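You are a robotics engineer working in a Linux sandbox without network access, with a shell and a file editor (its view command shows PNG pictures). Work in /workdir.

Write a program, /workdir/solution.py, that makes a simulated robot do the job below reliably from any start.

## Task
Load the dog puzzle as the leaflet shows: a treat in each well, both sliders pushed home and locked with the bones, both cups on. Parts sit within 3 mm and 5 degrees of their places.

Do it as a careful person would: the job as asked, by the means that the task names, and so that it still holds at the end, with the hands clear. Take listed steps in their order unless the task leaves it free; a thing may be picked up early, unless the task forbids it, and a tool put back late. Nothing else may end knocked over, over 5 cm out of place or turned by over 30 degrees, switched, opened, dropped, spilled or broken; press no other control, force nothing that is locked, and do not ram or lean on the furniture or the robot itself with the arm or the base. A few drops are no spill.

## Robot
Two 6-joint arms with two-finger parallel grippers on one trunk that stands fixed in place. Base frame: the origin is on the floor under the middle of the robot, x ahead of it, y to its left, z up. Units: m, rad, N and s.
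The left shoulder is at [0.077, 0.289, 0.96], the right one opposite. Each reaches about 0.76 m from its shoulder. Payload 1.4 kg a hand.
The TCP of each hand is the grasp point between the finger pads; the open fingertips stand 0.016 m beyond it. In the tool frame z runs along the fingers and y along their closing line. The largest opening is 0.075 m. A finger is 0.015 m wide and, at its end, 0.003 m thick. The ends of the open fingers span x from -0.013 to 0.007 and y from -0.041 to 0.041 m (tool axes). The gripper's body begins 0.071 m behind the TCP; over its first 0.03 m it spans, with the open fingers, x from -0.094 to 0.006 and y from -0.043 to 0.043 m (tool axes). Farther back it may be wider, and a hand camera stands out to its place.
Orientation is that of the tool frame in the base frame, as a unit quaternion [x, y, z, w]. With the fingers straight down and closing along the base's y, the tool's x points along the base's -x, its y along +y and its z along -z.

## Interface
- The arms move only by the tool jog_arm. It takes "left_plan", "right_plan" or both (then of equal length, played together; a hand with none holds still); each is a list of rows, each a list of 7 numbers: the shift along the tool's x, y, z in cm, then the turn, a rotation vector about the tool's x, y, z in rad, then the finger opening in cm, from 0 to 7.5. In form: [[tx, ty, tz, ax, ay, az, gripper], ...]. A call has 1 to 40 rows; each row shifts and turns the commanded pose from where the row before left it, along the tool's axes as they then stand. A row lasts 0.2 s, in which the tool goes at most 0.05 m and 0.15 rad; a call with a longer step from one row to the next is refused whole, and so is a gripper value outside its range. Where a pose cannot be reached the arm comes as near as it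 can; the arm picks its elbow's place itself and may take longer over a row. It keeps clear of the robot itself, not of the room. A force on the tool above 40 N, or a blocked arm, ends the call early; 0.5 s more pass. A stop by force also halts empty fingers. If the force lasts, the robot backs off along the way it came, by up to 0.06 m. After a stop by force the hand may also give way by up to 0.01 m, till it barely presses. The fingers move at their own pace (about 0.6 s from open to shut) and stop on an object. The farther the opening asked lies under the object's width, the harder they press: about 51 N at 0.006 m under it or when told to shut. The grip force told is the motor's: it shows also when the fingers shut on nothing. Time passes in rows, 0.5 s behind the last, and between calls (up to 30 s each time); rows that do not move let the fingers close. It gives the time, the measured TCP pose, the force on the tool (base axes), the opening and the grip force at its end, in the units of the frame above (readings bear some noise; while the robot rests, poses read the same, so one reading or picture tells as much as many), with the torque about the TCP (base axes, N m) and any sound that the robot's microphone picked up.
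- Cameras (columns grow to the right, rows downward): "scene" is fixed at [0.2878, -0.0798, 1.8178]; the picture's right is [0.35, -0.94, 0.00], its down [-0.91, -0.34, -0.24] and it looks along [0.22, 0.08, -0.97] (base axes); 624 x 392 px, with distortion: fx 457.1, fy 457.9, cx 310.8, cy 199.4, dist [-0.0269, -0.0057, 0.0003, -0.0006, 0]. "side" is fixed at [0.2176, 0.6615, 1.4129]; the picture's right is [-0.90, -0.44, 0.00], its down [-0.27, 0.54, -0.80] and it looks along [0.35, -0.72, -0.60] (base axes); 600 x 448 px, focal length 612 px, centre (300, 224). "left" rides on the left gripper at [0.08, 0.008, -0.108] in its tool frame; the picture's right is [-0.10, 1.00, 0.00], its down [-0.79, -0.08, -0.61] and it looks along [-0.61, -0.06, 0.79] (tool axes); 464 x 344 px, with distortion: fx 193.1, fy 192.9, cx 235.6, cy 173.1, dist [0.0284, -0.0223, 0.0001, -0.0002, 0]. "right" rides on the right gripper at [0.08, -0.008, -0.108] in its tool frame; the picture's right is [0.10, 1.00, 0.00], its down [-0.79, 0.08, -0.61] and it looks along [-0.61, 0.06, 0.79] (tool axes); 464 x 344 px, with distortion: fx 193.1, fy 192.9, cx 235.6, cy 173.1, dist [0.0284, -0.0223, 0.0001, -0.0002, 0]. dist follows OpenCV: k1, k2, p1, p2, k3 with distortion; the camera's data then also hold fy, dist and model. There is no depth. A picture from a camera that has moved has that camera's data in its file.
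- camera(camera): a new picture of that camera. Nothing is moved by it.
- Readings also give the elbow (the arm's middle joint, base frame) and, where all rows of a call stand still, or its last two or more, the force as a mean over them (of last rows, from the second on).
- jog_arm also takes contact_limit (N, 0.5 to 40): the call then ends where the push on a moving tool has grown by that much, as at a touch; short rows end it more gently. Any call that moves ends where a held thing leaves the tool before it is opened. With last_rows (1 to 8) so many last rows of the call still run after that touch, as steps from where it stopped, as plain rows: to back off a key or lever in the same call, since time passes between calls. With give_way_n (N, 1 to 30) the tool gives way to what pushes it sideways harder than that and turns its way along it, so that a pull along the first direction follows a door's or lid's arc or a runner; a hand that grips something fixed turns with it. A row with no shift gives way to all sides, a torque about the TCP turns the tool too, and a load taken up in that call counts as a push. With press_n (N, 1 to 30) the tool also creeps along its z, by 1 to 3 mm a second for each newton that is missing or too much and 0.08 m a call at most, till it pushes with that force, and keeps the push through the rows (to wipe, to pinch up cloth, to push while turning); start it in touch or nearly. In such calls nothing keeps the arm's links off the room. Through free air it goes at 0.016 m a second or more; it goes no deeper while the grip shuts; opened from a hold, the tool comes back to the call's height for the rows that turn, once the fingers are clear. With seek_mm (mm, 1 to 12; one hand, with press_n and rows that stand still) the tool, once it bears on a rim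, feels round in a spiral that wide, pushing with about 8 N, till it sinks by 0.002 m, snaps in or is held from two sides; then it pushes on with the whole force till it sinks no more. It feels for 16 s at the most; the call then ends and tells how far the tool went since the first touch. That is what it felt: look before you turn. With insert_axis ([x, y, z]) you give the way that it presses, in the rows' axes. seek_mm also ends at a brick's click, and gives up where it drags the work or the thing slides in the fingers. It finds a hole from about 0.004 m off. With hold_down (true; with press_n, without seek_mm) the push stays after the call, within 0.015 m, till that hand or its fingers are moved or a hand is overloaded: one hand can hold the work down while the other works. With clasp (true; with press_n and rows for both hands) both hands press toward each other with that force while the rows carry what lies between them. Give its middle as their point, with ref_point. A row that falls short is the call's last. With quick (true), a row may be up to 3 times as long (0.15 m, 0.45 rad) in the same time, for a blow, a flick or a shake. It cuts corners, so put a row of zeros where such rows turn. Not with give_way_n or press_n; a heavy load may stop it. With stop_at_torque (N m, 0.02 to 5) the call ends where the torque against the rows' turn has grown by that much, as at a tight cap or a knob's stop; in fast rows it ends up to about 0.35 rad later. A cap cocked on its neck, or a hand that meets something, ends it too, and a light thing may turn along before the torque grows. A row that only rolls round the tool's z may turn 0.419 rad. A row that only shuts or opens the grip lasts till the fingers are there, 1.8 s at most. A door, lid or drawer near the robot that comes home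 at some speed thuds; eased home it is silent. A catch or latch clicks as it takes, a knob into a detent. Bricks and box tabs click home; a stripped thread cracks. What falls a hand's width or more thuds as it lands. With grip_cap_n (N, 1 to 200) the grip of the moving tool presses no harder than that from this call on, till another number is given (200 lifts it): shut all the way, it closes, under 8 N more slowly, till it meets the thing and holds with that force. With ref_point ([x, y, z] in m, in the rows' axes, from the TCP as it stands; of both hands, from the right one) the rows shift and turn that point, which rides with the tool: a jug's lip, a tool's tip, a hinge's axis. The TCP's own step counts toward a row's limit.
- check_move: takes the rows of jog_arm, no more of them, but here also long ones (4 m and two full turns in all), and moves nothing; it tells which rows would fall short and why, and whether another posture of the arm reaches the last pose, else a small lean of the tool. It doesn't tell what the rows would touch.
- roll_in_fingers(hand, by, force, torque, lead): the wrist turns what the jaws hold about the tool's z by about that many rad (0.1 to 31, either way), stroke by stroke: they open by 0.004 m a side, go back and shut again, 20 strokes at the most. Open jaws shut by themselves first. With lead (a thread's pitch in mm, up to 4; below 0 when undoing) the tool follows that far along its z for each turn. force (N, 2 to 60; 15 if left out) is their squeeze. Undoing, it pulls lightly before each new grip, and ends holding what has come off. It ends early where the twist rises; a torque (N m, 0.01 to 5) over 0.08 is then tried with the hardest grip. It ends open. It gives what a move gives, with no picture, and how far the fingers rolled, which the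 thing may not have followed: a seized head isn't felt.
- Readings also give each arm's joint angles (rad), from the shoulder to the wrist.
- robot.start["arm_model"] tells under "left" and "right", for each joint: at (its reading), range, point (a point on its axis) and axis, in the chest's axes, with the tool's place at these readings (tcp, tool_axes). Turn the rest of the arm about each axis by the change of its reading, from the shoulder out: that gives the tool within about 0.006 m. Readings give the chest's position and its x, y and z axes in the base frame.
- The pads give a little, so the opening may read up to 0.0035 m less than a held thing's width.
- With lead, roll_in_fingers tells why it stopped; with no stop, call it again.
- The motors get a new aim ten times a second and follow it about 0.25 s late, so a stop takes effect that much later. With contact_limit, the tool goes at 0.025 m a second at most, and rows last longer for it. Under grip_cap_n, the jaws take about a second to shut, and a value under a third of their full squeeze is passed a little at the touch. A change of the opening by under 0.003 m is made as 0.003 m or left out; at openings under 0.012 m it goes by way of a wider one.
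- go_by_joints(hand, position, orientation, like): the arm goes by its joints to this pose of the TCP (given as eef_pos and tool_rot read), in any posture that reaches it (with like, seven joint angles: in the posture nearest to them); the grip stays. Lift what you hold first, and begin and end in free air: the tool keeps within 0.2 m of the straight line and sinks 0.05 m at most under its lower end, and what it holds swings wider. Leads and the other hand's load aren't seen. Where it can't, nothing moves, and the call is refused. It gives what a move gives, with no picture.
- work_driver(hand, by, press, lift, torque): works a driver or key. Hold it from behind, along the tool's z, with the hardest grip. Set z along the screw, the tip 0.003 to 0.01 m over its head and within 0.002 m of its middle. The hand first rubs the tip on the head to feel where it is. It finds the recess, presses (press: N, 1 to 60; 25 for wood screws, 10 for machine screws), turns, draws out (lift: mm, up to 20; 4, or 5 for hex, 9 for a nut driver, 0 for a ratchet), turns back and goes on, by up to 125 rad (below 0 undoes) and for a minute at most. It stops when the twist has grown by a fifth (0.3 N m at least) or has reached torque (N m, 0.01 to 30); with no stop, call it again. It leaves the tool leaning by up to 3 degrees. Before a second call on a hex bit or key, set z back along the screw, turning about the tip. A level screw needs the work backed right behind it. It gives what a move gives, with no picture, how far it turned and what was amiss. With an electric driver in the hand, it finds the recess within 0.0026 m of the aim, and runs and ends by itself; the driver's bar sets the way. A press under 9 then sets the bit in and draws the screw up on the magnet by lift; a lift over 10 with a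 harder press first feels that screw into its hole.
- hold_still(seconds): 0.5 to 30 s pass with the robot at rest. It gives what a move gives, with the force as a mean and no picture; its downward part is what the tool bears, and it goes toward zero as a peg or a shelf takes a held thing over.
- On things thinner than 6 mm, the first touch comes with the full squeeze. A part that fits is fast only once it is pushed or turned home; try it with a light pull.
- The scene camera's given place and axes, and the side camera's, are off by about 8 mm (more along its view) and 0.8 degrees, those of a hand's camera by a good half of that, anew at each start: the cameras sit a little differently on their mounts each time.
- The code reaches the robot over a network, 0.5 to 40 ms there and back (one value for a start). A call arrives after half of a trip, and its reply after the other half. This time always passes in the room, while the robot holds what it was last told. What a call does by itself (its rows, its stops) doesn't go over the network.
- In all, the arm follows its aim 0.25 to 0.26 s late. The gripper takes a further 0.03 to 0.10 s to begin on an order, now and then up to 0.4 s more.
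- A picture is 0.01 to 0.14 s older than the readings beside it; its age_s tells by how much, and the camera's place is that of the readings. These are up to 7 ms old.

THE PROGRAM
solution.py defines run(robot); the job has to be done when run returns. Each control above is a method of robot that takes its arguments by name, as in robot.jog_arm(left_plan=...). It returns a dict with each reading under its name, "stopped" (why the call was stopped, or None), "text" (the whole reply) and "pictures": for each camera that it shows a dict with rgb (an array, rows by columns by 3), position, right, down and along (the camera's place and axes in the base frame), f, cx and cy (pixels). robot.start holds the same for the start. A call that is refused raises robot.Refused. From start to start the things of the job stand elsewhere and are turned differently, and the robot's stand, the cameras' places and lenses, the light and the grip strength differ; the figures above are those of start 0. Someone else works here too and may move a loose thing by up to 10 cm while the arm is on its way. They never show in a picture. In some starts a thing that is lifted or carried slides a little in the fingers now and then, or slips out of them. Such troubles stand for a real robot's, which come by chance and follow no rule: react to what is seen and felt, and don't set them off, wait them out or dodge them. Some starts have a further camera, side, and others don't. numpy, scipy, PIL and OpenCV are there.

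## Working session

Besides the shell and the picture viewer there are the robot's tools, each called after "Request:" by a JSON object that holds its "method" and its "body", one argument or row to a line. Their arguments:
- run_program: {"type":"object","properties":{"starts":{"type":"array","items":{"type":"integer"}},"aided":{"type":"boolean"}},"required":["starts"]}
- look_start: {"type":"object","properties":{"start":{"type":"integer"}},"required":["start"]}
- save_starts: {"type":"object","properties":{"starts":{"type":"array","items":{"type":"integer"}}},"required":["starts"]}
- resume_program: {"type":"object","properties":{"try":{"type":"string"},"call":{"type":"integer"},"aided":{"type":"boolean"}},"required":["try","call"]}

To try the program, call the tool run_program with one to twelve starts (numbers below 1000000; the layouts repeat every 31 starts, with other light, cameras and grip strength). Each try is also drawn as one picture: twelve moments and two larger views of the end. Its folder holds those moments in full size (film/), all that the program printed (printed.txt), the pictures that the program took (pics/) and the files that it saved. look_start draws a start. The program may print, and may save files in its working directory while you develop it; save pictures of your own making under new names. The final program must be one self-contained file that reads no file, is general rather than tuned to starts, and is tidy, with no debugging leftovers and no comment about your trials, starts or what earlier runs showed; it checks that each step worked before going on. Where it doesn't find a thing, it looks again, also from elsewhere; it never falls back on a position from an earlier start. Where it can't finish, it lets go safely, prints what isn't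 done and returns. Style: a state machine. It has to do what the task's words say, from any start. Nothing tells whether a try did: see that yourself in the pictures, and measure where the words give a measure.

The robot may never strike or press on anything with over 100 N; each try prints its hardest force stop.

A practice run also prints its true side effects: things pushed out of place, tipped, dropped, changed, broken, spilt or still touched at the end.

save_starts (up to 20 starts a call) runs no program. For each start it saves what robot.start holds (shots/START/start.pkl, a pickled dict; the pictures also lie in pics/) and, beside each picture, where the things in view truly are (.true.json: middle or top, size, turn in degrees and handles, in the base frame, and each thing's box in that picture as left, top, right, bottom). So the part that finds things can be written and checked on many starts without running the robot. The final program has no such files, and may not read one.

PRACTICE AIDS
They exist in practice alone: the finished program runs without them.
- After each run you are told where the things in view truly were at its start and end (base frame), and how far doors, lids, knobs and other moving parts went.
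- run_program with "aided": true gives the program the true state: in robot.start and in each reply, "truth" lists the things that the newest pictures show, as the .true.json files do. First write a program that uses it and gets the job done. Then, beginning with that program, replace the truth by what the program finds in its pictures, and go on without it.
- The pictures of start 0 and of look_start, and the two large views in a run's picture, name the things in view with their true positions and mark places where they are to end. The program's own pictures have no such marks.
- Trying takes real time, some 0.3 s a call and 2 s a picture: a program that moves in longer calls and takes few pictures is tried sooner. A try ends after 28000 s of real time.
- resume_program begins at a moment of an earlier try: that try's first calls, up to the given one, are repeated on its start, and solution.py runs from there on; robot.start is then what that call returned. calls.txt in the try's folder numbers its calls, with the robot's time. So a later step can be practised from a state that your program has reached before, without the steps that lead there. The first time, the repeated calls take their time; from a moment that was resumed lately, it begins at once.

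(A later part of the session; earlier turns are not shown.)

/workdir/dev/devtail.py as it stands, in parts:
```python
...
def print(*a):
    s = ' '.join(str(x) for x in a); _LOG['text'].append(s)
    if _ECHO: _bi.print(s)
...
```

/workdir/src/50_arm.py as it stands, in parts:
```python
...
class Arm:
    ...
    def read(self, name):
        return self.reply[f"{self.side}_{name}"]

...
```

```bash
cd /workdir; cat dev/d1.py dev/d2.py dev/mkset.py tab.py; python3 tab.py | head -40; ls runs/008_start27 runs/008_start27/film
```

```text
# tracking from a wrong prior, and phantoms
from lib import *
S=pickle.load(open('set.pkl','rb')); rng=np.random.default_rng(0); out={}
for d in S[::2]:
    p=setpic(d); p.board=d['board']
    for t in d['things']:
        K=KN[t['kind']]; P=tpose(t); seen=inv(p.camera)@P
        if t['tilt'] or round(t['foot_top_z'][0],3) not in (.74,.744) or norm(seen[:3,3])>.28 or seen[2,3]<.05: continue
        others=[pl for u in d['things'] if u is not t for pl in bodies(KN[u['kind']],inv(p.camera)@tpose(u))]
        if p.shows(carry(seen,K.face[:,:3]),others).mean()<.6: continue
        a=rng.uniform(0,7); G=shift(.007*np.cos(a),.007*np.sin(a),0)@P@flat(0,0,0,rng.normal()*.1)
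        sig=[.1*DEG,.1*DEG,10*DEG if K.period else 1e-4,8*MM,8*MM,.02*MM]
        for tag,reaches in (('n',(6,4,3,2)),('w',(12,9,6,4,3,2))):
            f=fit_part(p,K,inv(p.camera)@G,reaches,sig,others=others)
            out.setdefault((K.name,tag),[]).append((apart(p.camera@f.seen,P)[0]*1000,f.share,f.clarity,f.agree))
    for k in range(4):
        x=p.camera[:3,3]+.12*unit(p.camera[:3,2]*(1,1,0))+np.r_[rng.normal(size=2)*.06,0]; x[2]=.742
        if box_distance(carry(inv(p.board),x),BOARD_HALF)<.02 or any(norm(x[:2]-t['centre'][:2])<.045 for t in d['things']): continue
        for K in KINDS:
            f=fit_part(p,K,inv(p.camera)@flat(*x),(9,6,4,3,2),[.1*DEG,.1*DEG,10*DEG if K.period else 1e-4,8*MM,8*MM,.02*MM])
            if f.agree>14: out.setdefault((K.name,'false'),[]).append((99,f.share,f.clarity,f.agree))
for k in sorted(out):
    A=np.array(out[k]); ok=A[:,0]<2.2
    print(k,len(A),'ok',ok.sum(),*(['err',np.median(A[ok,0]).round(1),'share',np.percentile(A[ok,1],[0,10,50]),'clar',np.percentile(A[ok,2],[0,10,50])] if ok.any() else []),*(['| bad share',np.percentile(A[~ok,1],[50,90,100]),'clar',np.percentile(A[~ok,2],[50,90,100])] if (~ok).any() else []))
# held fits against the truth
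from lib import *
S={(d['run'],d['i']):d for d in pickle.load(open('set.pkl','rb'))}
IM=[]
for name in ('006','008_start27','008_start4'):
    R=Run(name); first={}
    for k,(i,st,_) in enumerate(R.L['states']):
        if st!='carry': continue
        J=R.job(k); 
        if J.held is None: continue
        j=next(x for x in R.idx if x>=i); d=S.get((name,j))
        if d is None: continue
        K=J.plan.thing.kind; p=setpic(d); lens=d['lens']; seen=inv(lens)@J.held; anchor=inv(lens)@shift(PAD)
        sig=[1*DEG,4*DEG,4*DEG if K.period else .5*DEG,2*MM,.7*MM,1.5*MM]
        f=fit_part(p,K,seen,(5,3,2,2),sig,anchor); P=p.camera@f.seen; c=carry(P,[0,0,K.height/2])
        t=min(d['things'],key=lambda t:norm(t['centre']-c)); tw=to_twist(inv(anchor)@f.seen@inv(seen)@anchor)/np.repeat([DEG,MM],3)
        print(name[-2:],j,K.name,f.agree,'%.2f %.2f'%(f.share,f.clarity),tw.round(1),'err',((p.camera@inv(lens))[:3,:3].T@(c-t['centre'])*1000).round(1),'tilt %.1f true %d'%(tilt_of(P)/DEG,t['tilt']),'yaw %.1f'%(wrap(yaw_of(P)-t['yaw']*DEG,np.pi)/DEG) if K.period else '')
        if K is SLIDER:
            pts=np.vstack([K.rims[::2,:3],silhouette(p,f.seen,K.pieces)[0][::2]]); IM.append(draw(p,[p.project(carry(f.seen,pts))],None,50,260))
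mont(IM,6)
# hand pictures with the true camera pose (from the board fit) and the true parts -> /tmp/set.pkl
from lib import *
N={'liver treat':'treat','puzzle slider':'slider','locking bone':'bone','puzzle cup':'cup'}
out=[]
for name in sys.argv[1:]:
    R=Run(name); known={}
    for i in R.idx:
        side=R.cam(i)
        if side not in('left','right'): continue
        f=[f for f in R.fits if f[0]==i and f[1]=='board']; T=R.calls[i][2].get('truth') or []
        b=[t for t in T if 'board' in t['name']]
        if not f or not b: continue
        f=max(f,key=lambda f:f[4]); p=R.pic(i)
        if f[4]<200: continue
        B=flat(*b[0]['centre'][:2],.774,b[0]['yaw']*DEG); seen=f[3].copy()
        if name<'009': seen[:3,3]*=1.0145
        fit=fit_board(p,seen,(3,2,2),LOOSE_FIT)
        out.append(dict(run=name,i=i,file=R.files[i],data={k:v for k,v in p.data.items() if k!='rgb'},blockers=p.blockers,lens=p.lens,camera=B@inv(fit.seen),board=B,agree=fit.agree,
           opening=R.reply(i)[side+'_opening'],things=[dict(t,kind=N[t['name']]) for t in T if t['name'] in N]))
pickle.dump(out,open('/workdir/dev/set.pkl','wb')); print(len(out))
import json,pickle,glob,numpy as np
def truth(i):
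    out=[]
    for c in ['scene','side','left','right']:
        try: t=json.load(open(f'shots/{i}/pics/000_{c}.true.json'))['things']
        except: continue
        for x in t:
            if not any(x['name']==y['name'] and x['centre']==y['centre'] for y in out): out.append(x)
    return out
if __name__=='__main__':
  for i in range(31):
    t=truth(i); d=pickle.load(open(f'shots/{i}/start.pkl','rb'))
    s=f'{i} '
    for n,a in [('dog puzzle board','B'),('puzzle parts tray','T')]:
        for x in t:
            if x['name']==n: s+=f"{a}{x['centre']} {x['yaw']:.0f} {x['size'] if a=='B' else ''} "
    s+=f"L{d['left_eef_pos']} R{d['right_eef_pos']} {d['chest position'][2]} cam{d['pictures']['scene']['position'].round(2)} f{d['pictures']['scene']['f']} {d['pictures']['left']['f']} {d['pictures']['left']['rgb'].shape}"
    print(s)
    s='    '
    for n,a in [('liver treat','t'),('puzzle slider','s'),('locking bone','b'),('puzzle cup','c')]:
        for x in t:
            if x['name']==n: s+=f"{a}({x['centre'][0]:.2f},{x['centre'][1]:.2f}"+(f",{x['yaw']:.0f}" if a in 'sb' else '')+(f" TILT{x['tilt']}" if x['tilt'] else '')+') '
    print(s, set(x['name'] for x in t)-{'dog puzzle board','puzzle parts tray','liver treat','puzzle slider','locking bone','puzzle cup'})
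0 B[0.526, 0.186, 0.757] -93 [0.296, 0.188, 0.034] T[0.555, -0.13, 0.746] -90  L[0.321, 0.0911, 0.9687] R[0.254, -0.4716, 1.0223] 0.9601 cam[ 0.29 -0.08  1.82] f457.1 193.1 (344, 464, 3)
    t(0.49,-0.04) t(0.49,-0.11) t(0.48,-0.16) t(0.43,-0.02) s(0.55,-0.06,-90) s(0.55,-0.20,-90) b(0.54,-0.13,-90) b(0.68,-0.13,-96) c(0.62,-0.07) c(0.72,-0.21)  set()
1 B[0.467, 0.189, 0.757] -98 [0.296, 0.188, 0.034] T[0.505, -0.13, 0.746] -90  L[0.3186, 0.1064, 0.9679] R[0.255, -0.4749, 0.9669] 0.9599 cam[0.06 0.22 2.09] f514.9 193.1 (344, 464, 3)
    t(0.45,-0.04) t(0.43,-0.10) t(0.41,-0.15) t(0.35,-0.07) s(0.50,-0.06,-90) s(0.50,-0.20,-90) b(0.49,-0.13,-90) b(0.64,-0.13,115) c(0.57,-0.07) c(0.66,-0.20)  set()
2 B[0.481, 0.286, 0.757] -90 [0.296, 0.188, 0.034] T[0.505, -0.03, 0.746] -90  L[0.3293, 0.2174, 0.9676] R[0.2774, -0.4367, 0.9657] 0.9601 cam[ 0.17 -0.13  1.8 ] f412.5 193.1 (344, 464, 3)
    t(0.43,0.05) t(0.43,-0.00) t(0.43,-0.06) t(0.31,0.02) s(0.50,0.04,-90) s(0.50,-0.10,-90) b(0.49,-0.03,-90) b(0.66,-0.10,126) c(0.57,0.03) c(0.57,-0.09)  {'dog puzzle leaflet'}
3 B[0.464, 0.188, 0.757] -86 [0.296, 0.188, 0.034] T[0.505, -0.13, 0.746] -90  L[0.264, 0.0734, 0.9974] R[0.314, -0.2329, 0.9685] 0.96 cam[0.22 0.05 1.71] f508.2 193.1 (344, 464, 3)
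    t(0.41,-0.06) t(0.43,-0.10) t(0.43,-0.16) t(0.45,-0.24) s(0.50,-0.06,-90) s(0.50,-0.20,-90) b(0.49,-0.14,-37) b(0.58,-0.21,-64) c(0.57,-0.07) c(0.67,-0.20)  set()
4 B[0.422, 0.229, 0.757] 168 [0.296, 0.188, 0.034] T[0.505, -0.08, 0.746] -90  L[0.2535, 0.0985, 1.0182] R[0.2695, -0.4565, 0.9676] 0.9601 cam[ 0.19 -0.29  1.77] f514.9 193.1 (344, 464, 3)
    t(0.41,0.01) t(0.45,-0.02) t(0.43,-0.12) t(0.37,-0.07) s(0.50,-0.01,-90) s(0.50,-0.15,-90) b(0.49,-0.08,-90) b(0.56,-0.08,-90) c(0.57,-0.02) c(0.57,-0.14)  set()
5 B[0.49, 0.235, 0.757] -90 [0.296, 0.188, 0.034] T[0.505, -0.08, 0.746] -90  L[0.2512, 0.1065, 1.0239] R[0.255, -0.469, 0.9671] 0.96 cam[ 0.19 -0.26  1.77] f459.3 193.1 (344, 464, 3)
    t(0.43,-0.00) t(0.43,-0.05) t(0.41,-0.09) t(0.31,-0.20) s(0.49,-0.01,-87) s(0.50,-0.15,-90) b(0.49,-0.08,-90) b(0.56,-0.15,-135) c(0.57,-0.02) c(0.68,-0.15)  set()
6 B[0.433, 0.183, 0.757] 99 [0.296, 0.188, 0.034] T[0.505, -0.13, 0.746] -90  L[0.2509, 0.1024, 1.0173] R[0.2532, -0.4746, 1.0146] 0.9599 cam[0.19 0.1  1.77] f514.9 193.1 (344, 464, 3)
    t(0.43,-0.05) t(0.43,-0.10) t(0.43,-0.16) t(0.33,-0.07) s(0.50,-0.06,-90) s(0.50,-0.20,-90) b(0.49,-0.13,-90) b(0.64,-0.10,-55) c(0.57,-0.07) c(0.57,-0.19)  set()
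7 B[0.481, 0.191, 0.757] 0 [0.296, 0.188, 0.034] T[0.505, -0.13, 0.746] -90  L[0.3044, 0.1423, 0.9986] R[0.2535, -0.4725, 1.0207] 0.9601 cam[ 0.22 -0.21  1.79] f476.1 193.1 (344, 464, 3)
    t(0.43,-0.05) t(0.43,-0.10) t(0.43,-0.16) t(0.37,-0.03) s(0.50,-0.06,-90) s(0.50,-0.20,-90) b(0.49,-0.13,-90) b(0.64,-0.13,-65) c(0.57,-0.07) c(0.58,-0.15)  set()
8 B[0.473, 0.136, 0.757] -88 [0.296, 0.188, 0.034] T[0.505, -0.18, 0.746] -90  L[0.2661, 0.0681, 0.9684] R[0.3192, -0.235, 0.9683] 0.9598 cam[0.31 0.01 1.71] f507.0 193.1 (344, 464, 3)
    t(0.43,-0.10) t(0.43,-0.15) t(0.43,-0.21) t(0.31,-0.09) s(0.50,-0.11,-90) s(0.50,-0.25,-90) b(0.49,-0.18,-90) b(0.64,-0.16,111) c(0.57,-0.12) c(0.56,-0.25)  set()
9 B[0.478, 0.088, 0.757] -84 [0.296, 0.188, 0.034] T[0.505, -0.23, 0.746] -90  L[0.2739, 0.0058, 0.9685] R[0.345, -0.2941, 0.9681] 0.96 cam[0.18 0.01 1.7 ] f424.3 193.1 (344, 464, 3)
    t(0.43,-0.16) t(0.43,-0.20) t(0.42,-0.27) t(0.35,-0.23) s(0.50,-0.16,-90) s(0.50,-0.30,-90) b(0.49,-0.23,-90) b(0.60,-0.21,159) c(0.67,-0.30) c(0.57,-0.29)  set()
10 B[0.49, 0.285, 0.757] -90 [0.296, 0.188, 0.034] T[0.505, -0.03, 0.746] -90  L[0.3579, 0.2477, 0.9681] R[0.2774, -0.4404, 0.9963] 0.9599 cam[0.18 0.05 1.81] f474.9 193.1 (344, 464, 3)
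    t(0.44,0.05) t(0.43,-0.00) t(0.43,-0.06) t(0.32,-0.07) s(0.50,0.04,-90) s(0.50,-0.10,-90) b(0.49,-0.03,-90) b(0.67,-0.07,108) c(0.59,0.04) c(0.57,-0.09)  {'dog puzzle leaflet'}
11 B[0.472, 0.188, 0.757] -87 [0.296, 0.188, 0.034] T[0.505, -0.13, 0.746] -90  L[0.258, 0.0869, 1.0015] R[0.2492, -0.4798, 0.9667] 0.9599 cam[ 0.21 -0.14  1.8 ] f454.3 193.1 (344, 464, 3)
    t(0.41,-0.04) t(0.41,-0.11) t(0.43,-0.16) t(0.30,-0.18) s(0.50,-0.06,-90) s(0.50,-0.20,-90) b(0.53,-0.13,-173) b(0.63,-0.10,-173) c(0.57,-0.07) c(0.66,-0.21)  set()
12 B[0.49, 0.185, 0.757] -90 [0.296, 0.188, 0.034] T[0.505, -0.13, 0.746] -90  L[0.321, 0.0972, 0.9678] R[0.2856, -0.1738, 0.9934] 0.96 cam[0.47 0.12 1.72] f435.0 193.1 (344, 464, 3)
    t(0.43,-0.05) t(0.43,-0.10) t(0.43,-0.16) t(0.41,-0.22) s(0.48,-0.04,95) s(0.50,-0.20,-90) b(0.52,-0.13,-130) b(0.58,-0.20,96) c(0.56,-0.07) c(0.65,-0.15)  set()
13 B[0.48, 0.185, 0.757] -82 [0.296, 0.188, 0.034] T[0.505, -0.13, 0.746] -90  L[0.2576, 0.0876, 1.0158] R[0.2417, -0.4841, 0.9666] 0.9602 cam[ 0.23 -0.23  1.79] f499.9 193.1 (344, 464, 3)
    t(0.41,-0.05) t(0.43,-0.10) t(0.43,-0.16) t(0.42,-0.21) s(0.50,-0.06,-90) s(0.50,-0.20,-90) b(0.49,-0.13,-90) b(0.67,-0.18,23) c(0.57,-0.07) c(0.57,-0.19)  set()
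14 B[0.54, 0.135, 0.757] -90 [0.296, 0.188, 0.034] T[0.555, -0.18, 0.746] -90  L[0.2655, 0.074, 0.9973] R[0.3201, -0.2312, 0.9681] 0.96 cam[0.27 0.09 1.71] f514.9 193.1 (344, 464, 3)
    t(0.46,-0.12) t(0.48,-0.15) t(0.48,-0.21) t(0.40,-0.18) s(0.55,-0.11,-90) s(0.55,-0.25,-90) b(0.54,-0.18,-90) b(0.73,-0.24,75) c(0.62,-0.12) c(0.62,-0.24)  set()
15 B[0.47, 0.083, 0.757] -174 [0.296, 0.188, 0.034] T[0.505, -0.23, 0.746] -90  L[0.2751, 0.0087, 0.9697] R[0.214, -0.51, 0.9683] 0.9601 cam[0.23 0.   1.78] f494.4 193.1 (344, 464, 3)
    t(0.45,-0.14) t(0.43,-0.20) t(0.43,-0.26) t(0.33,-0.21) s(0.51,-0.15,85) s(0.50,-0.30,-90) b(0.49,-0.23,-90) b(0.64,-0.22,-97) c(0.58,-0.16) c(0.57,-0.29)  set()
16 B[0.49, 0.235, 0.757] -90 [0.296, 0.188, 0.034] T[0.505, -0.08, 0.746] -90  L[0.3204, 0.103, 0.9679] R[0.2958, -0.1543, 0.9886] 0.96 cam[0.02 0.14 2.  ] f514.9 193.1 (344, 464, 3)
    t(0.41,-0.02) t(0.43,-0.05) t(0.41,-0.11) t(0.31,-0.17) s(0.47,0.01,-151) s(0.50,-0.15,-90) b(0.49,-0.07,38) b(0.68,-0.14,40) c(0.57,-0.02) c(0.58,-0.12)  set()
17 B[0.474, 0.285, 0.757] 123 [0.296, 0.188, 0.034] T[0.505, -0.03, 0.746] -90  L[0.303, 0.1389, 0.9694] R[0.3171, -0.1027, 0.9692] 0.96 cam[0.26 0.15 1.74] f514.9 193.1 (344, 464, 3)
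    t(0.42,0.03) t(0.43,-0.00) t(0.45,-0.05) t(0.33,-0.07) s(0.50,0.05,82) s(0.50,-0.10,-90) b(0.49,-0.03,-90) b(0.67,-0.06,-120) c(0.57,0.03) c(0.58,-0.12)  set()
18 B[0.484, 0.289, 0.757] -96 [0.296, 0.188, 0.034] T[0.505, -0.03, 0.746] -90  L[0.3068, 0.1319, 1.0051] R[0.3095, -0.1336, 0.9697] 0.96 cam[0.16 0.1  2.05] f514.9 193.1 (344, 464, 3)
    t(0.41,0.04) t(0.43,-0.00) t(0.41,-0.07) t(0.34,-0.08) s(0.50,0.04,-90) s(0.50,-0.10,-90) b(0.49,-0.03,-90) b(0.64,0.01,-44) c(0.67,-0.09) c(0.57,-0.09)  set()
19 B[0.49, 0.185, 0.757] -90 [0.296, 0.188, 0.034] T[0.505, -0.13, 0.746] -90  L[0.2564, 0.0898, 0.9964] R[0.2955, -0.1565, 0.9995] 0.9599 cam[0.74 0.01 1.68] f428.8 193.1 (344, 464, 3)
    t(0.43,-0.05) t(0.43,-0.10) t(0.52,-0.13) t(0.34,-0.18) s(0.50,-0.06,-90) s(0.50,-0.20,-90) b(0.49,-0.13,-90) b(0.67,-0.20,52) c(0.58,-0.06) c(0.57,-0.19)  set()
runs/008_start27:
calls.txt
film
film.png
log.pkl
log.txt
pics
printed.txt
solution.py

runs/008_start27/film:
00_0s.png
01_27s.png
02_55s.png
03_76s.png
04_104s.png
05_133s.png
06_198s.png
07_256s.png
08_326s.png
09_408s.png
10_474s.png
11_591s.pngException ignored on flushing sys.stdout:
BrokenPipeError: [Errno 32] Broken pipe
```

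View /workdir/start0/pics/000_scene.png

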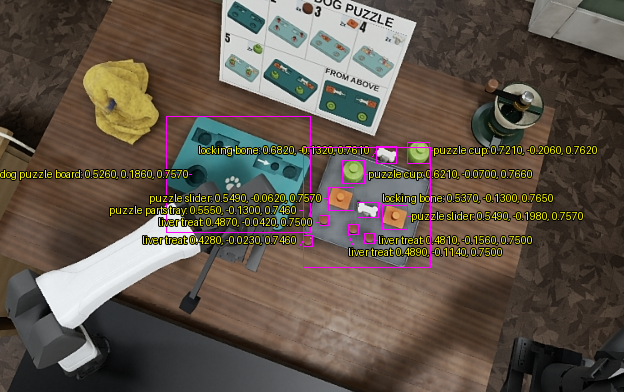

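View /workdir/start0/pics/000_side.png

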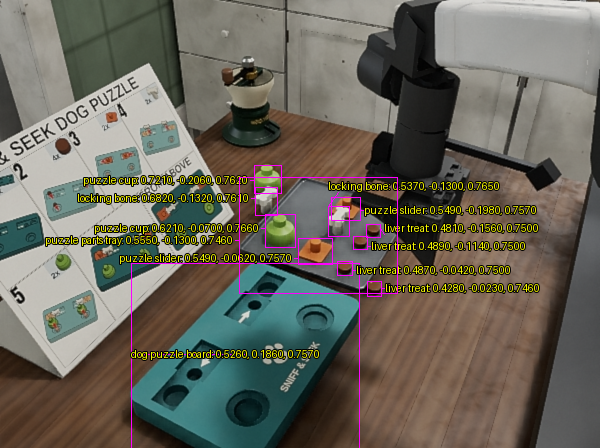

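```bash
cd /workdir; cut -c1-190 runs/008_start27/log.txt | sed -n 1,175p
```

```text
[0] call 0 t=0 SURVEY
    move l to [279.1 434.5 951.3] err [-0.   0.9  0.1] 0.36deg F [1.6, 0.7, 0.3] op 74.9
    move r to [ 279.1 -434.1  951.3] err [-1.3  0.1 -0.8] 0.47deg F [0.5, -0.8, 0.3] op 74.9
[1] call 5 t=10 CALIBRATE
    move r to [410.1  57.8 931.8] err [-0.9  0.5  0.2] 0.57deg F [0.8, 1.3, 0.4] op 74.9
    pic 6 board 694 0.89 jump 3.97deg 13.5mm BOARD MOVED 3
    move r to [379.3  64.6 888.8] err [ 0.   1.1 -0. ] 0.25deg F [-4.7, -5.1, -1.8] op 74.9
    pic 8 board 546 0.96 jump 1.14deg 4.9mm
    move r to [465.9 116.  889. ] err [-0.2  0.1  0.9] 0.13deg F [-1.1, -1.3, -0.5] op 74.9
    pic 10 board 565 0.92 jump 0.26deg 2.1mm
    move r to [419.6  28.2 888.8] err [-1.7 -0.4 -1.5] 0.46deg F [2.2, 2.0, 0.0] op 74.9
    pic 12 board 648 0.95 jump 0.60deg 3.2mm
    move r to [357.4   5.3 864. ] err [0.1 0.1 0. ] 0.32deg F [0.9, 0.9, 0.8] op 74.9
    pic 14 board 214 0.88 jump 0.21deg 2.0mm
    move r to [ 291.2 -434.3  958.3] err [-0.9 -1.   1.5] 0.32deg F [1.5, -1.2, 0.2] op 74.9
    move l to [516.7 131.2 931.8] err [-0.8 -0.1 -0.2] 0.41deg F [-3.6, 1.0, -0.6] op 74.9
    pic 17 board 531 0.97 jump 2.53deg 19.8mm BOARD MOVED 4
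    move l to [506.8 160.4 888.8] err [1.3 0.1 2.5] 0.52deg F [0.1, -0.8, -0.3] op 74.9
    pic 19 board 553 0.98 jump 0.40deg 2.5mm
    move l to [510.9 128.3 889. ] err [-2.2  1.4 -4.2] 1.04deg F [1.7, -0.1, -0.7] op 74.9
    pic 21 board 410 0.89 jump 0.31deg 2.9mm
    move l to [486.5 108.8 888.8] err [-0.4  0.5  0. ] 0.33deg F [-0.8, 1.7, 0.4] op 74.9
    pic 23 board 446 0.95 jump 0.47deg 1.7mm
    move l to [477.  142.1 864. ] err [ 0.1  1.  -0.3] 0.33deg F [-3.7, 2.5, -0.8] op 74.9
    pic 25 board 610 0.98 jump 0.32deg 1.5mm
    move l to [281.  434.6 954.8] err [-1.5  0.1 -1. ] 0.67deg F [1.8, 0.5, -0.3] op 74.9
[2] call 27 t=69 SURVEY
    board [486.  138.9] -89.6 tray [ 505. -175.] s(497,-106)0.97 s(498,-240)0.97 b(558,-171)0.80 b(486,-171)0.80 c(569,-230)0.72 c(567,-112)0.72 t(430,-147)0.86 t(410,-107)0.83 t(431,-198)0.
[3] call 28 t=69 CHOOSE
    plan 4.1 right slider [ 498.4 -240.   744. ] tilt 7 yaw -30 w 17 -> left slider relay [300.  60.]
[4] call 28 t=69 APPROACH
    move r to [ 495.2 -238.2  829.5] err [ 0.   1.3 -0.1] 0.38deg F [-1.9, -0.4, 0.0] op 32.4
    pic 29 no board
    plan 3.9 right slider [ 499.8 -244.6  744. ] tilt 7 yaw -29 w 17 -> left slider relay [300.  60.]
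[5] call 30 t=76 GRASP
    move r to [ 496.6 -242.8  774.3] err [-0.9  0.5  0.8] 0.29deg F [-0.9, 0.2, 1.4] op 32.4
    pic 31 no board
    move r to [ 496.5 -242.3  773.3] err [-0.9  0.  -1.1] 0.10deg F [-0.4, 0.5, 0.4] op 32.4
[6] call 34 t=83 CARRY
    move r to [299.2  55.5 829.4] err [1.2 1.8 1.7] 0.63deg F [-1.1, -3.8, -0.3] op 17.2
    pic 35 board 411 0.86 jump 0.17deg 1.6mm
   held 92 0.83 [-0.3 -4.1  0.5  1.9 -1.1  1.1]
[7] call 36 t=90 SET_DOWN
    move r to [298.4  58.2 766.9] err [-0.7  1.7  2.8] 0.26deg F [0.6, 1.1, 2.7] op 17.2
[8] call 37 t=92 RELEASE
    move r to [297.4  59.4 834.6] err [ 0.   0.6 -3.3] 0.17deg F [0.3, -0.2, -0.1] op 26.1
[9] call 39 t=95 CHOOSE
    plan 1.2 left slider [298.9  61.2 740. ] tilt 7 yaw -70 w 17 -> left slider 
[10] call 39 t=95 APPROACH
    move r to [ 288.3 -435.2  957.7] err [-0.5  0.8 -0.2] 0.30deg F [0.2, 0.0, -0.4] op 26.1
    move l to [297.7  64.6 829.5] err [-1.4  1.  -1.7] 0.33deg F [1.0, -1.2, -0.3] op 33.1
    pic 41 board 298 0.82 jump 0.46deg 3.1mm
    plan 0.7 left slider [298.3  60.3 740. ] tilt 7 yaw -68 w 17 -> left slider 
[11] call 42 t=110 GRASP
    move l to [296.9  63.6 770.3] err [-0.8  0.2  0.1] 0.34deg F [1.0, 0.0, 2.7] op 33.1
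    pic 43 board 168 0.81 jump 0.15deg 1.0mm
    move l to [297.8  63.2 769.3] err [-0.7 -0.4 -0.4] 0.18deg F [-0.4, 1.6, 0.5] op 33.1
[12] call 46 t=116 CARRY
    move l to [527.4 193.9 832.4] err [ 0.4 -0.1 -1.4] 0.22deg F [-7.6, 2.3, -0.4] op 16.8
    pic 47 board 473 0.92 jump 0.06deg 1.5mm
   held 92 0.84 [ 0.2 -0.1  0.5 -1.   0.2  1.7]
[13] call 48 t=122 INSERT
    move l to [526.4 194.4 809. ] err [-0.3 -0.4 -1.1] 0.25deg F [1.5, 0.1, 1.0] op 16.8
    pic 49 board 443 0.92 jump 0.16deg 1.2mm
   held 90 0.82 [ 0.2 -0.5  0.1 -0.   0.1  0.5]
ready [-0.2  0.3 -0.2] [-1.4  1.  -2.2]
    move l to [526.3 194.8 809.5] err [-0.2  0.3 -1.7] 0.28deg F [-0.4, -0.9, -0.2] op 16.8
    pic 51 board 433 0.90 jump 0.08deg 1.0mm
   held 92 0.84 [-0.1  0.2  0.1 -0.2 -0.   0.3]
ready [0.2 0.  0.1] [-0.8  0.4 -1.6]
    move l to [526.  195.  795.7] err [ 0.1 -0.3  8.4] 0.26deg F [1.6, -0.5, 2.8] op 16.8
    pic 53 board 440 0.91 jump 0.07deg 0.4mm
   held 92 0.84 [ 0.   0.6 -0.2  0.1 -0.1 -0.2]
down [0.8 0.1 0.3] [-0.5  0.3  9.1] [1.6, -0.5, 2.8]
  !! stopped stopped in row 3 (left hand): it sank and bears again, or is held from two sides; the commanded pose is now the measured one
stopped in row 3 (left hand): it sank and bears again, or is held from two sides; the commanded pose is now the measured one {'stopped': 'stopped in row 3 (left hand): it sank and bears agai
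    pic 55 board 405 0.87 jump 0.14deg 0.6mm
   held 70 0.63 [ 0.4  1.1  0.7 -0.5  0.3  0.2]
down [ 0.4  0.6 -0.4] [-0.4 -4.3  4.2] [0.8, 0.4, -0.2]
None {'stopped': None, 'clock': 150.1, "left joints allow a turn about the tool's z of": [2.443, -1.745], 'the left tool went since the first touch': [0.0, -0.0006, -0.0006]}
    pic 57 board 395 0.87 jump 0.08deg 1.7mm
   held 91 0.81 [-0.2 11.1 -0.1  0.1 -0.2 -0.6]
down [10.7  0.7 -0. ] [-1.4 -1.5  3.4] [0.5, 0.8, 7.7]
None {'stopped': None, 'clock': 166.8, "left joints allow a turn about the tool's z of": [2.443, -1.745], 'the left tool went since the first touch': [-0.0002, -0.0004, -0.0006]}
[14] call 59 t=167 RELEASE
    move l to [533.6 193.7 824.7] err [  0.3  -0.2 -25. ] 0.79deg F [0.3, 0.0, -0.6] op 25.7
    move l to [533.6 193.7 834.7] err [ 0.9 -0.3 -0.7] 0.05deg F [-0.4, 0.1, 0.6] op 25.7
[15] call 63 t=172 INSPECT
    pic 63 board 422 0.80 jump 0.27deg 1.5mm
placed left slider 132 0.9 [-0.7 -0.3  0.1] [ 2.5  2.4 -1.7]
[16] call 64 t=172 PUSH
    move l to [529.  193.7 819.5] err [-0.2  0.1 -0.3] 0.12deg F [-2.4, 0.0, 0.1] op 30.8
    pic 65 board 434 0.83 jump 0.07deg 0.5mm
    move l to [529.  193.6 793.3] err [0.4 0.8 0.6] 0.37deg F [0.5, -0.2, 0.0] op 30.8
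    move l to [526.1 259.1 793.3] err [-0.5  0.7 -1.9] 0.30deg F [0.8, -0.6, -1.5] op 30.8
    pic 68 board 278 0.77 jump 0.10deg 2.2mm
placed left slider 37 0.35 [ 1.7 -0.1  0.3] [ 1.2 -0.8 -1.4]
[0.8, -0.6, -1.5]
    move l to [525.8 261.7 793.3] err [-0.5 -1.2 -0.5] 0.17deg F [-1.2, 0.3, -1.2] op 30.8
    pic 70 board 305 0.86 jump 0.11deg 0.6mm
placed left slider 36 0.31 [-4.3 -1.3 -2. ] [-0.  -3.3 -1.1]
[-1.2, 0.3, -1.2]
    move l to [525.8 253.5 793.3] err [-0.1 -0.4  1. ] 0.10deg F [-1.4, -0.7, 0.3] op 30.8
[17] call 72 t=182 CHOOSE
    plan 4.8 right slider [ 496.8 -105.6  744. ] tilt 7 yaw 40 w 17 -> right slider relay [ 320. -100.]
[18] call 72 t=182 APPROACH
    move l to [275.4 431.  951.5] err [0.3 0.9 0.1] 0.28deg F [1.0, 1.0, 0.5] op 30.8
    move r to [ 494.  -107.9  829.9] err [-1.7  0.5 -2.2] 0.53deg F [-7.9, -3.5, -0.9] op 33.1
    pic 74 board 315 0.78 jump 0.45deg 2.9mm
    plan 4.3 right slider [ 494.9 -102.7  744. ] tilt 7 yaw 40 w 17 -> right slider relay [ 320. -120.]
[19] call 75 t=194 GRASP
    move r to [ 492.1 -105.   774.3] err [-0.8  0.8  0.4] 0.22deg F [4.8, 3.2, -0.2] op 33.1
    pic 76 board 237 0.77 jump 0.39deg 2.4mm
    move r to [ 492.3 -106.   773.3] err [-2.2  0.5 -1.7] 0.32deg F [3.6, 2.3, -0.8] op 33.1
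    pic 78 board 222 0.74 jump 0.19deg 0.9mm
    move r to [ 492.5 -105.9  773.3] err [-1.7 -0.5 -1.6] 0.24deg F [-0.7, -0.1, 2.4] op 33.1
    pic 80 board 225 0.75 jump 0.05deg 0.7mm
    move r to [ 492.7 -106.5  773.3] err [-2.6 -0.4 -2.1] 0.33deg F [-2.8, -0.8, 0.3] op 33.1
    pic 82 board 234 0.78 jump 0.07deg 0.4mm
    move r to [ 492.3 -106.4  773.3] err [-1.3 -0.5 -1.4] 0.32deg F [3.4, 1.2, -0.2] op 33.1
[20] call 85 t=204 CARRY
    move r to [ 315.5 -120.8  830.8] err [-0.7  0.  -2.3] 0.39deg F [0.8, 0.8, -0.8] op 16.8
    pic 86 board 275 0.78 jump 0.29deg 2.8mm
   held 85 0.77 [-0.6 -0.9 -0.3  1.  -0.5 -1.3]
[21] call 87 t=208 SET_DOWN
    move r to [ 316.6 -120.   765.1] err [-1.   1.3  2.3] 0.29deg F [-0.1, -0.4, 3.2] op 16.8
[22] call 88 t=211 RELEASE
    move r to [ 314.1 -119.7  835.1] err [-0.2  0.2 -1.7] 0.12deg F [0.4, 0.3, -0.9] op 25.7
[23] call 90 t=214 CHOOSE
    plan 1.6 left slider [ 317.3 -119.7  740. ] tilt 14 yaw -50 w 17 -> right slider 
[24] call 90 t=214 APPROACH
    move r to [ 285.4 -430.5  955.7] err [ 1.  -1.   1.9] 0.48deg F [0.0, -0.6, 0.2] op 25.7
    move l to [ 314.2 -116.1  830.2] err [1.5 0.3 2.3] 0.17deg F [-0.5, 1.9, 0.0] op 33.9
    pic 92 no board
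    plan 1.2 left slider [ 318.2 -123.3  740. ] tilt 14 yaw -51 w 17 -> right slider 
[25] call 93 t=227 GRASP
    move l to [ 315.2 -119.6  770.5] err [0.5 0.9 0.3] 0.16deg F [0.0, 0.3, 0.4] op 33.9
    pic 94 no board
    move l to [ 315.9 -117.8  769.5] err [ 0.4 -1.1  1.4] 0.12deg F [1.7, -4.5, -1.7] op 33.9
    pic 96 no board
    move l to [ 316.5 -118.4  769.5] err [-1.2  1.  -2.3] 0.12deg F [-0.6, 0.1, 0.1] op 33.9
    pic 98 no board
    move l to [ 315.6 -118.6  769.5] err [-0.1  0.6 -1.6] 0.13deg F [-0.5, 3.2, 0.3] op 33.9
    pic 100 no board
    move l to [ 314.9 -118.4  769.5] err [-0.8  1.8 -2.2] 0.43deg F [1.5, -3.6, -1.2] op 33.9
[26] call 103 t=237 CARRY
    move l to [523.4  87.9 831.3] err [ 0.3  0.9 -0.2] 0.12deg F [-1.6, 0.5, -1.0] op 16.8
    pic 104 board 343 0.86 jump 0.21deg 0.9mm
   held 63 0.59 [ 0.2 -7.4 -2.3  0.1  0.7 -0.7]
[27] call 105 t=242 INSERT
    move l to [524.4  87.  805.7] err [ 2.4 -2.8  1.8] 0.84deg F [3.4, -1.0, -1.0] op 16.8
    pic 106 board 317 0.80 jump 0.14deg 7.9mm BOARD MOVED 8
   held 61 0.57 [ 0.4  0.6 -0.3 -0.4  0.   0.2]
ready [ 0.1  0.7 -0.2] [-1.6  4.8  0.6]
    move l to [529.6  86.5 805.3] err [-8.3  0.7 -5.4] 1.86deg F [-1.0, -0.2, 5.2] op 16.8
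    pic 108 board 294 0.73 jump 0.34deg 1.0mm
   held 77 0.75 [ 0.6  6.1  1.6 -1.3 -0.2 -1.4]
ready [ 7.4 -1.9 -1.6] [ 2.1 11.2 -3.7]
    move l to [529.6  84.7 789.7] err [-5.4  0.5  9.3] 1.15deg F [1.4, -0.5, 1.2] op 16.8
    pic 111 board 288 0.75 jump 0.21deg 6.9mm BOARD MOVED 7
   held 76 0.72 [ 0.8  1.   0.1  0.4  0.2 -0.9]
down [ 2.1  0.1 -0.6] [-2.5  0.3 11.1] [1.4, -0.5, 1.2]
None {'stopped': None, 'clock': 276.5, "left joints allow a turn about the tool's z of": [2.094, -1.92], 'the left tool went since the first touch': [0.0, -0.001, -0.0013]}
    pic 113 board 276 0.74 jump 0.22deg 1.0mm
   held 80 0.77 [-0.7  0.2 -0.3 -2.7  0.   1.7]
down [ 2.3 -0.  -0.3] [-4.8 -2.3  0.1] [-0.3, 0.6, 7.3]
[28] call 114 t=276 RELEASE
    move l to [526.3  85.1 825.8] err [  3.   -1.  -20.8] 0.59deg F [-1.3, 1.4, 0.4] op 25.7
    move l to [526.3  85.1 835.8] err [-3.6  1.7 -4.5] 0.74deg F [1.9, -0.6, 0.0] op 25.7
[29] call 118 t=282 INSPECT
    pic 118 board 356 0.76 jump 0.37deg 1.8mm
placed right slider 130 0.92 [-0.7 -0.3  0. ] [ 5.2  2.5 -1.2]
[30] call 119 t=282 PUSH
    move l to [528.9  80.  820.2] err [-3.4  1.3 -4. ] 0.99deg F [1.8, -0.1, -0.5] op 30.8
    pic 120 board 315 0.79 jump 0.30deg 1.1mm
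```

```bash
cd /workdir; cat shots/0/pics/000_scene.true.json | head -c 1800; echo; cat runs/008_start27/printed.txt | tail -5; python3 tab.py | tail -22
```

```text
{"time_s": 0.0, "things": [{"name": "dog puzzle board", "centre": [0.526, 0.186, 0.757], "size": [0.296, 0.188, 0.034], "yaw": -93.0, "tilt": 0, "foot_top_z": [0.74, 0.774], "box": [166, 116, 310, 232]}, {"name": "liver treat", "centre": [0.487, -0.042, 0.75], "size": [0.023, 0.023, 0.012], "yaw": 102.0, "tilt": 0, "foot_top_z": [0.744, 0.756], "box": [319, 215, 328, 225]}, {"name": "liver treat", "centre": [0.489, -0.114, 0.75], "size": [0.023, 0.023, 0.012], "yaw": 125.0, "tilt": 0, "foot_top_z": [0.744, 0.756], "box": [348, 224, 358, 234]}, {"name": "liver treat", "centre": [0.481, -0.156, 0.75], "size": [0.023, 0.023, 0.012], "yaw": -90.0, "tilt": 0, "foot_top_z": [0.744, 0.756], "box": [364, 233, 374, 243]}, {"name": "liver treat", "centre": [0.428, -0.023, 0.746], "size": [0.023, 0.023, 0.012], "yaw": 163.0, "tilt": 0, "foot_top_z": [0.74, 0.752], "box": [303, 235, 312, 246]}, {"name": "puzzle slider", "centre": [0.549, -0.062, 0.757], "size": [0.051, 0.044, 0.026], "yaw": -90.0, "tilt": 0, "foot_top_z": [0.744, 0.77], "box": [328, 187, 353, 210]}, {"name": "puzzle cup", "centre": [0.621, -0.07, 0.766], "size": [0.052, 0.052, 0.045], "yaw": -90.0, "tilt": 0, "foot_top_z": [0.744, 0.789], "box": [342, 160, 364, 183]}, {"name": "locking bone", "centre": [0.537, -0.13, 0.765], "size": [0.044, 0.023, 0.042], "yaw": -90.0, "tilt": 0, "foot_top_z": [0.744, 0.786], "box": [357, 202, 378, 217]}, {"name": "puzzle slider", "centre": [0.549, -0.198, 0.757], "size": [0.051, 0.044, 0.026], "yaw": -90.0, "tilt": 0, "foot_top_z": [0.744, 0.77], "box": [382, 205, 407, 229]}, {"name": "puzzle cup", "centre": [0.721,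 -0.206, 0.762], "size": [0.052, 0.052, 0.045], "yaw": -168.0, "tilt": 0, "foot_top_z": [0.74, 0.785], "box": [407, 142, 429, 163]}, {"name": "locking bone", "centre": 
The puzzle is loaded.
END cpu 39s clock 591.5 calls 253 pics 93
20 B[0.484, 0.184, 0.757] -77 [0.296, 0.188, 0.034] T[0.555, -0.13, 0.746] -90  L[0.2617, 0.0749, 0.9899] R[0.3491, -0.1889, 0.9709] 0.9599 cam[0.64 0.12 1.73] f409.0 193.1 (344, 464, 3)
    t(0.48,-0.05) t(0.48,-0.10) t(0.48,-0.16) t(0.48,-0.23) s(0.55,-0.04,-120) s(0.55,-0.20,-90) b(0.54,-0.13,-90) b(0.61,-0.13,-90) c(0.62,-0.07) c(0.72,-0.20)  set()
21 B[0.45, 0.235, 0.757] -107 [0.296, 0.188, 0.034] T[0.505, -0.08, 0.746] -90  L[0.2974, 0.1535, 0.9694] R[0.3064, -0.1315, 0.9689] 0.96 cam[0.28 0.18 1.71] f514.9 193.1 (344, 464, 3)
    t(0.41,-0.01) t(0.43,-0.05) t(0.43,-0.11) t(0.34,-0.12) s(0.49,0.01,151) s(0.50,-0.15,-90) b(0.49,-0.08,-90) b(0.67,-0.11,-64) c(0.58,-0.01) c(0.57,-0.12)  set()
22 B[0.385, 0.187, 0.757] 154 [0.296, 0.188, 0.034] T[0.505, -0.13, 0.746] -90  L[0.3121, 0.1215, 0.9896] R[0.2911, -0.1642, 0.9896] 0.9599 cam[0.48 0.19 1.75] f428.0 193.1 (344, 464, 3)
    t(0.43,-0.05) t(0.45,-0.12) t(0.41,-0.12) t(0.37,-0.24) s(0.50,-0.06,-90) s(0.50,-0.20,-90) b(0.49,-0.13,-90) b(0.66,-0.11,71) c(0.57,-0.07) c(0.59,-0.20)  set()
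23 B[0.49, 0.135, 0.757] -90 [0.296, 0.188, 0.034] T[0.505, -0.18, 0.746] -90  L[0.2667, 0.0696, 0.9683] R[0.2215, -0.5038, 1.0005] 0.96 cam[0.2  0.08 1.77] f514.9 193.1 (344, 464, 3)
    t(0.43,-0.10) t(0.41,-0.16) t(0.41,-0.21) t(0.37,-0.27) s(0.49,-0.10,-102) s(0.50,-0.25,-90) b(0.49,-0.18,-90) b(0.67,-0.25,-44) c(0.59,-0.13) c(0.58,-0.21)  set()
24 B[0.47, 0.179, 0.757] 165 [0.296, 0.188, 0.034] T[0.505, -0.13, 0.746] -90  L[0.323, 0.0923, 0.9692] R[0.2552, -0.4745, 0.9676] 0.9601 cam[0.23 0.07 1.79] f510.8 193.1 (344, 464, 3)
    t(0.44,-0.04) t(0.43,-0.10) t(0.42,-0.17) t(0.37,-0.01) s(0.50,-0.06,-90) s(0.50,-0.20,-90) b(0.49,-0.13,-90) b(0.68,-0.15,12) c(0.57,-0.07) c(0.57,-0.17)  {'dog puzzle leaflet'}
25 B[0.49, 0.185, 0.757] -90 [0.296, 0.188, 0.034] T[0.505, -0.13, 0.746] -90  L[0.3164, 0.1039, 0.9685] R[0.3369, -0.1972, 0.9684] 0.96 cam[0.27 0.14 1.71] f514.9 193.1 (344, 464, 3)
    t(0.41,-0.05) t(0.41,-0.10) t(0.43,-0.16) t(0.31,-0.20) s(0.50,-0.06,-90) s(0.50,-0.20,-90) b(0.49,-0.13,-90) b(0.64,-0.13,53) c(0.57,-0.07) c(0.57,-0.19)  set()
26 B[0.494, 0.083, 0.757] -101 [0.296, 0.188, 0.034] T[0.555, -0.23, 0.746] -90  L[0.2735, 0.0247, 0.9694] R[0.2921, -0.2662, 1.0012] 0.9599 cam[0.09 0.09 2.  ] f514.9 193.1 (344, 464, 3)
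    t(0.46,-0.16) t(0.48,-0.20) t(0.48,-0.26) t(0.39,-0.14) s(0.55,-0.16,-90) s(0.55,-0.30,-90) b(0.54,-0.23,-90) b(0.73,-0.28,-55) c(0.62,-0.17) c(0.64,-0.31)  set()
27 B[0.49, 0.135, 0.757] -90 [0.296, 0.188, 0.034] T[0.505, -0.18, 0.746] -90  L[0.2675, 0.0517, 0.9687] R[0.3065, -0.2489, 0.9898] 0.9599 cam[0.23 0.11 1.7 ] f514.9 193.1 (344, 464, 3)
    t(0.41,-0.11) t(0.43,-0.15) t(0.43,-0.21) t(0.41,-0.28) s(0.50,-0.11,-90) s(0.50,-0.25,-90) b(0.49,-0.18,-90) b(0.56,-0.18,-90) c(0.57,-0.12) c(0.57,-0.24)  set()
28 B[0.432, 0.189, 0.757] -32 [0.296, 0.188, 0.034] T[0.505, -0.13, 0.746] -90  L[0.2589, 0.0943, 1.0129] R[0.2895, -0.1656, 1.0099] 0.96 cam[0.25 0.07 1.72] f432.0 193.1 (344, 464, 3)
    t(0.43,-0.05) t(0.43,-0.10) t(0.43,-0.16) t(0.29,-0.11) s(0.50,-0.06,-90) s(0.50,-0.20,-90) b(0.49,-0.13,-90) b(0.56,-0.13,-90) c(0.57,-0.07) c(0.68,-0.19)  set()
29 B[0.49, 0.185, 0.757] -90 [0.296, 0.188, 0.034] T[0.505, -0.13, 0.746] -90  L[0.2633, 0.08, 1.0127] R[0.2782, -0.1842, 1.0312] 0.9599 cam[0.16 0.02 1.7 ] f497.4 193.1 (344, 464, 3)
    t(0.43,-0.05) t(0.43,-0.10) t(0.43,-0.16) t(0.37,-0.14) s(0.50,-0.06,-90) s(0.50,-0.20,-90) b(0.49,-0.13,-90) b(0.65,-0.18,-168) c(0.57,-0.07) c(0.57,-0.17)  set()
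30 B[0.49, 0.085, 0.757] -90 [0.296, 0.188, 0.034] T[0.505, -0.23, 0.746] -90  L[0.2739, 0.0086, 0.969] R[0.3199, -0.2311, 1.0086] 0.9597 cam[0.23 0.02 1.72] f514.9 193.1 (344, 464, 3)
    t(0.43,-0.15) t(0.41,-0.21) t(0.43,-0.26) t(0.36,-0.26) s(0.50,-0.16,-90) s(0.50,-0.30,-90) b(0.51,-0.23,82) b(0.68,-0.29,176) c(0.57,-0.20) c(0.57,-0.29)  set()
```

```bash
cd /workdir
mkdir -p dev/old; cp src/[678]0* dev/old/
cd dev; cat > d3.py <<'E'
exec(open('d1.py').read().split('for k in sorted(out)')[0])
for k in sorted(out):
    A=np.array(out[k]); ok=A[:,0]<2.5; m=A[:,1]*A[:,2]
    print(k,len(A),'ok',ok.sum(),*(['merit',np.percentile(m[ok],[0,5,25,50]),'agree',np.percentile(A[ok,3],[0,10,50])] if ok.any() else []),*(['| bad merit',np.percentile(m[~ok],[50,75,90,100]),'err',np.percentile(A[~ok,0],[25,50,90])] if (~ok).any() else []))
E
time python3 d3.py
```

```text
('bone', 'false') 16 ok 0 | bad merit [-0.    0.01  0.01  0.09] err [99. 99. 99.]
('bone', 'n') 5 ok 1 merit [0.73 0.73 0.73 0.73] agree [124. 124. 124.] | bad merit [0.01 0.06 0.15 0.2 ] err [5.27 6.22 6.69]
('bone', 'w') 5 ok 4 merit [0.2  0.25 0.44 0.59] agree [110.  114.8 141. ] | bad merit [-0.01 -0.01 -0.01 -0.01] err [4.77 4.77 4.77]
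('cup', 'n') 2 ok 2 merit [0.61 0.62 0.65 0.68] agree [152.  152.3 153.5]
('cup', 'w') 2 ok 2 merit [0.6  0.61 0.64 0.68] agree [149.  149.7 152.5]
('slider', 'false') 3 ok 0 | bad merit [0.01 0.03 0.05 0.06] err [99. 99. 99.]
('slider', 'n') 3 ok 1 merit [0.52 0.52 0.52 0.52] agree [119. 119. 119.] | bad merit [0.23 0.28 0.3  0.32] err [4.21 5.75 8.22]
('slider', 'w') 3 ok 3 merit [0.54 0.55 0.57 0.59] agree [125.  127.4 137. ]
('treat', 'false') 44 ok 0 | bad merit [0.03 0.05 0.07 0.13] err [99. 99. 99.]
('treat', 'n') 14 ok 5 merit [0.21 0.29 0.62 0.65] agree [33. 41. 56.] | bad merit [0.16 0.19 0.24 0.39] err [4.58 6.34 6.97]
('treat', 'w') 14 ok 12 merit [0.62 0.62 0.65 0.74] agree [53.  55.1 71.5] | bad merit [0.26 0.32 0.36 0.39] err [4.21 4.39 4.68]
real	0m8.302s
user	0m8.230s
sys	0m0.144s
```

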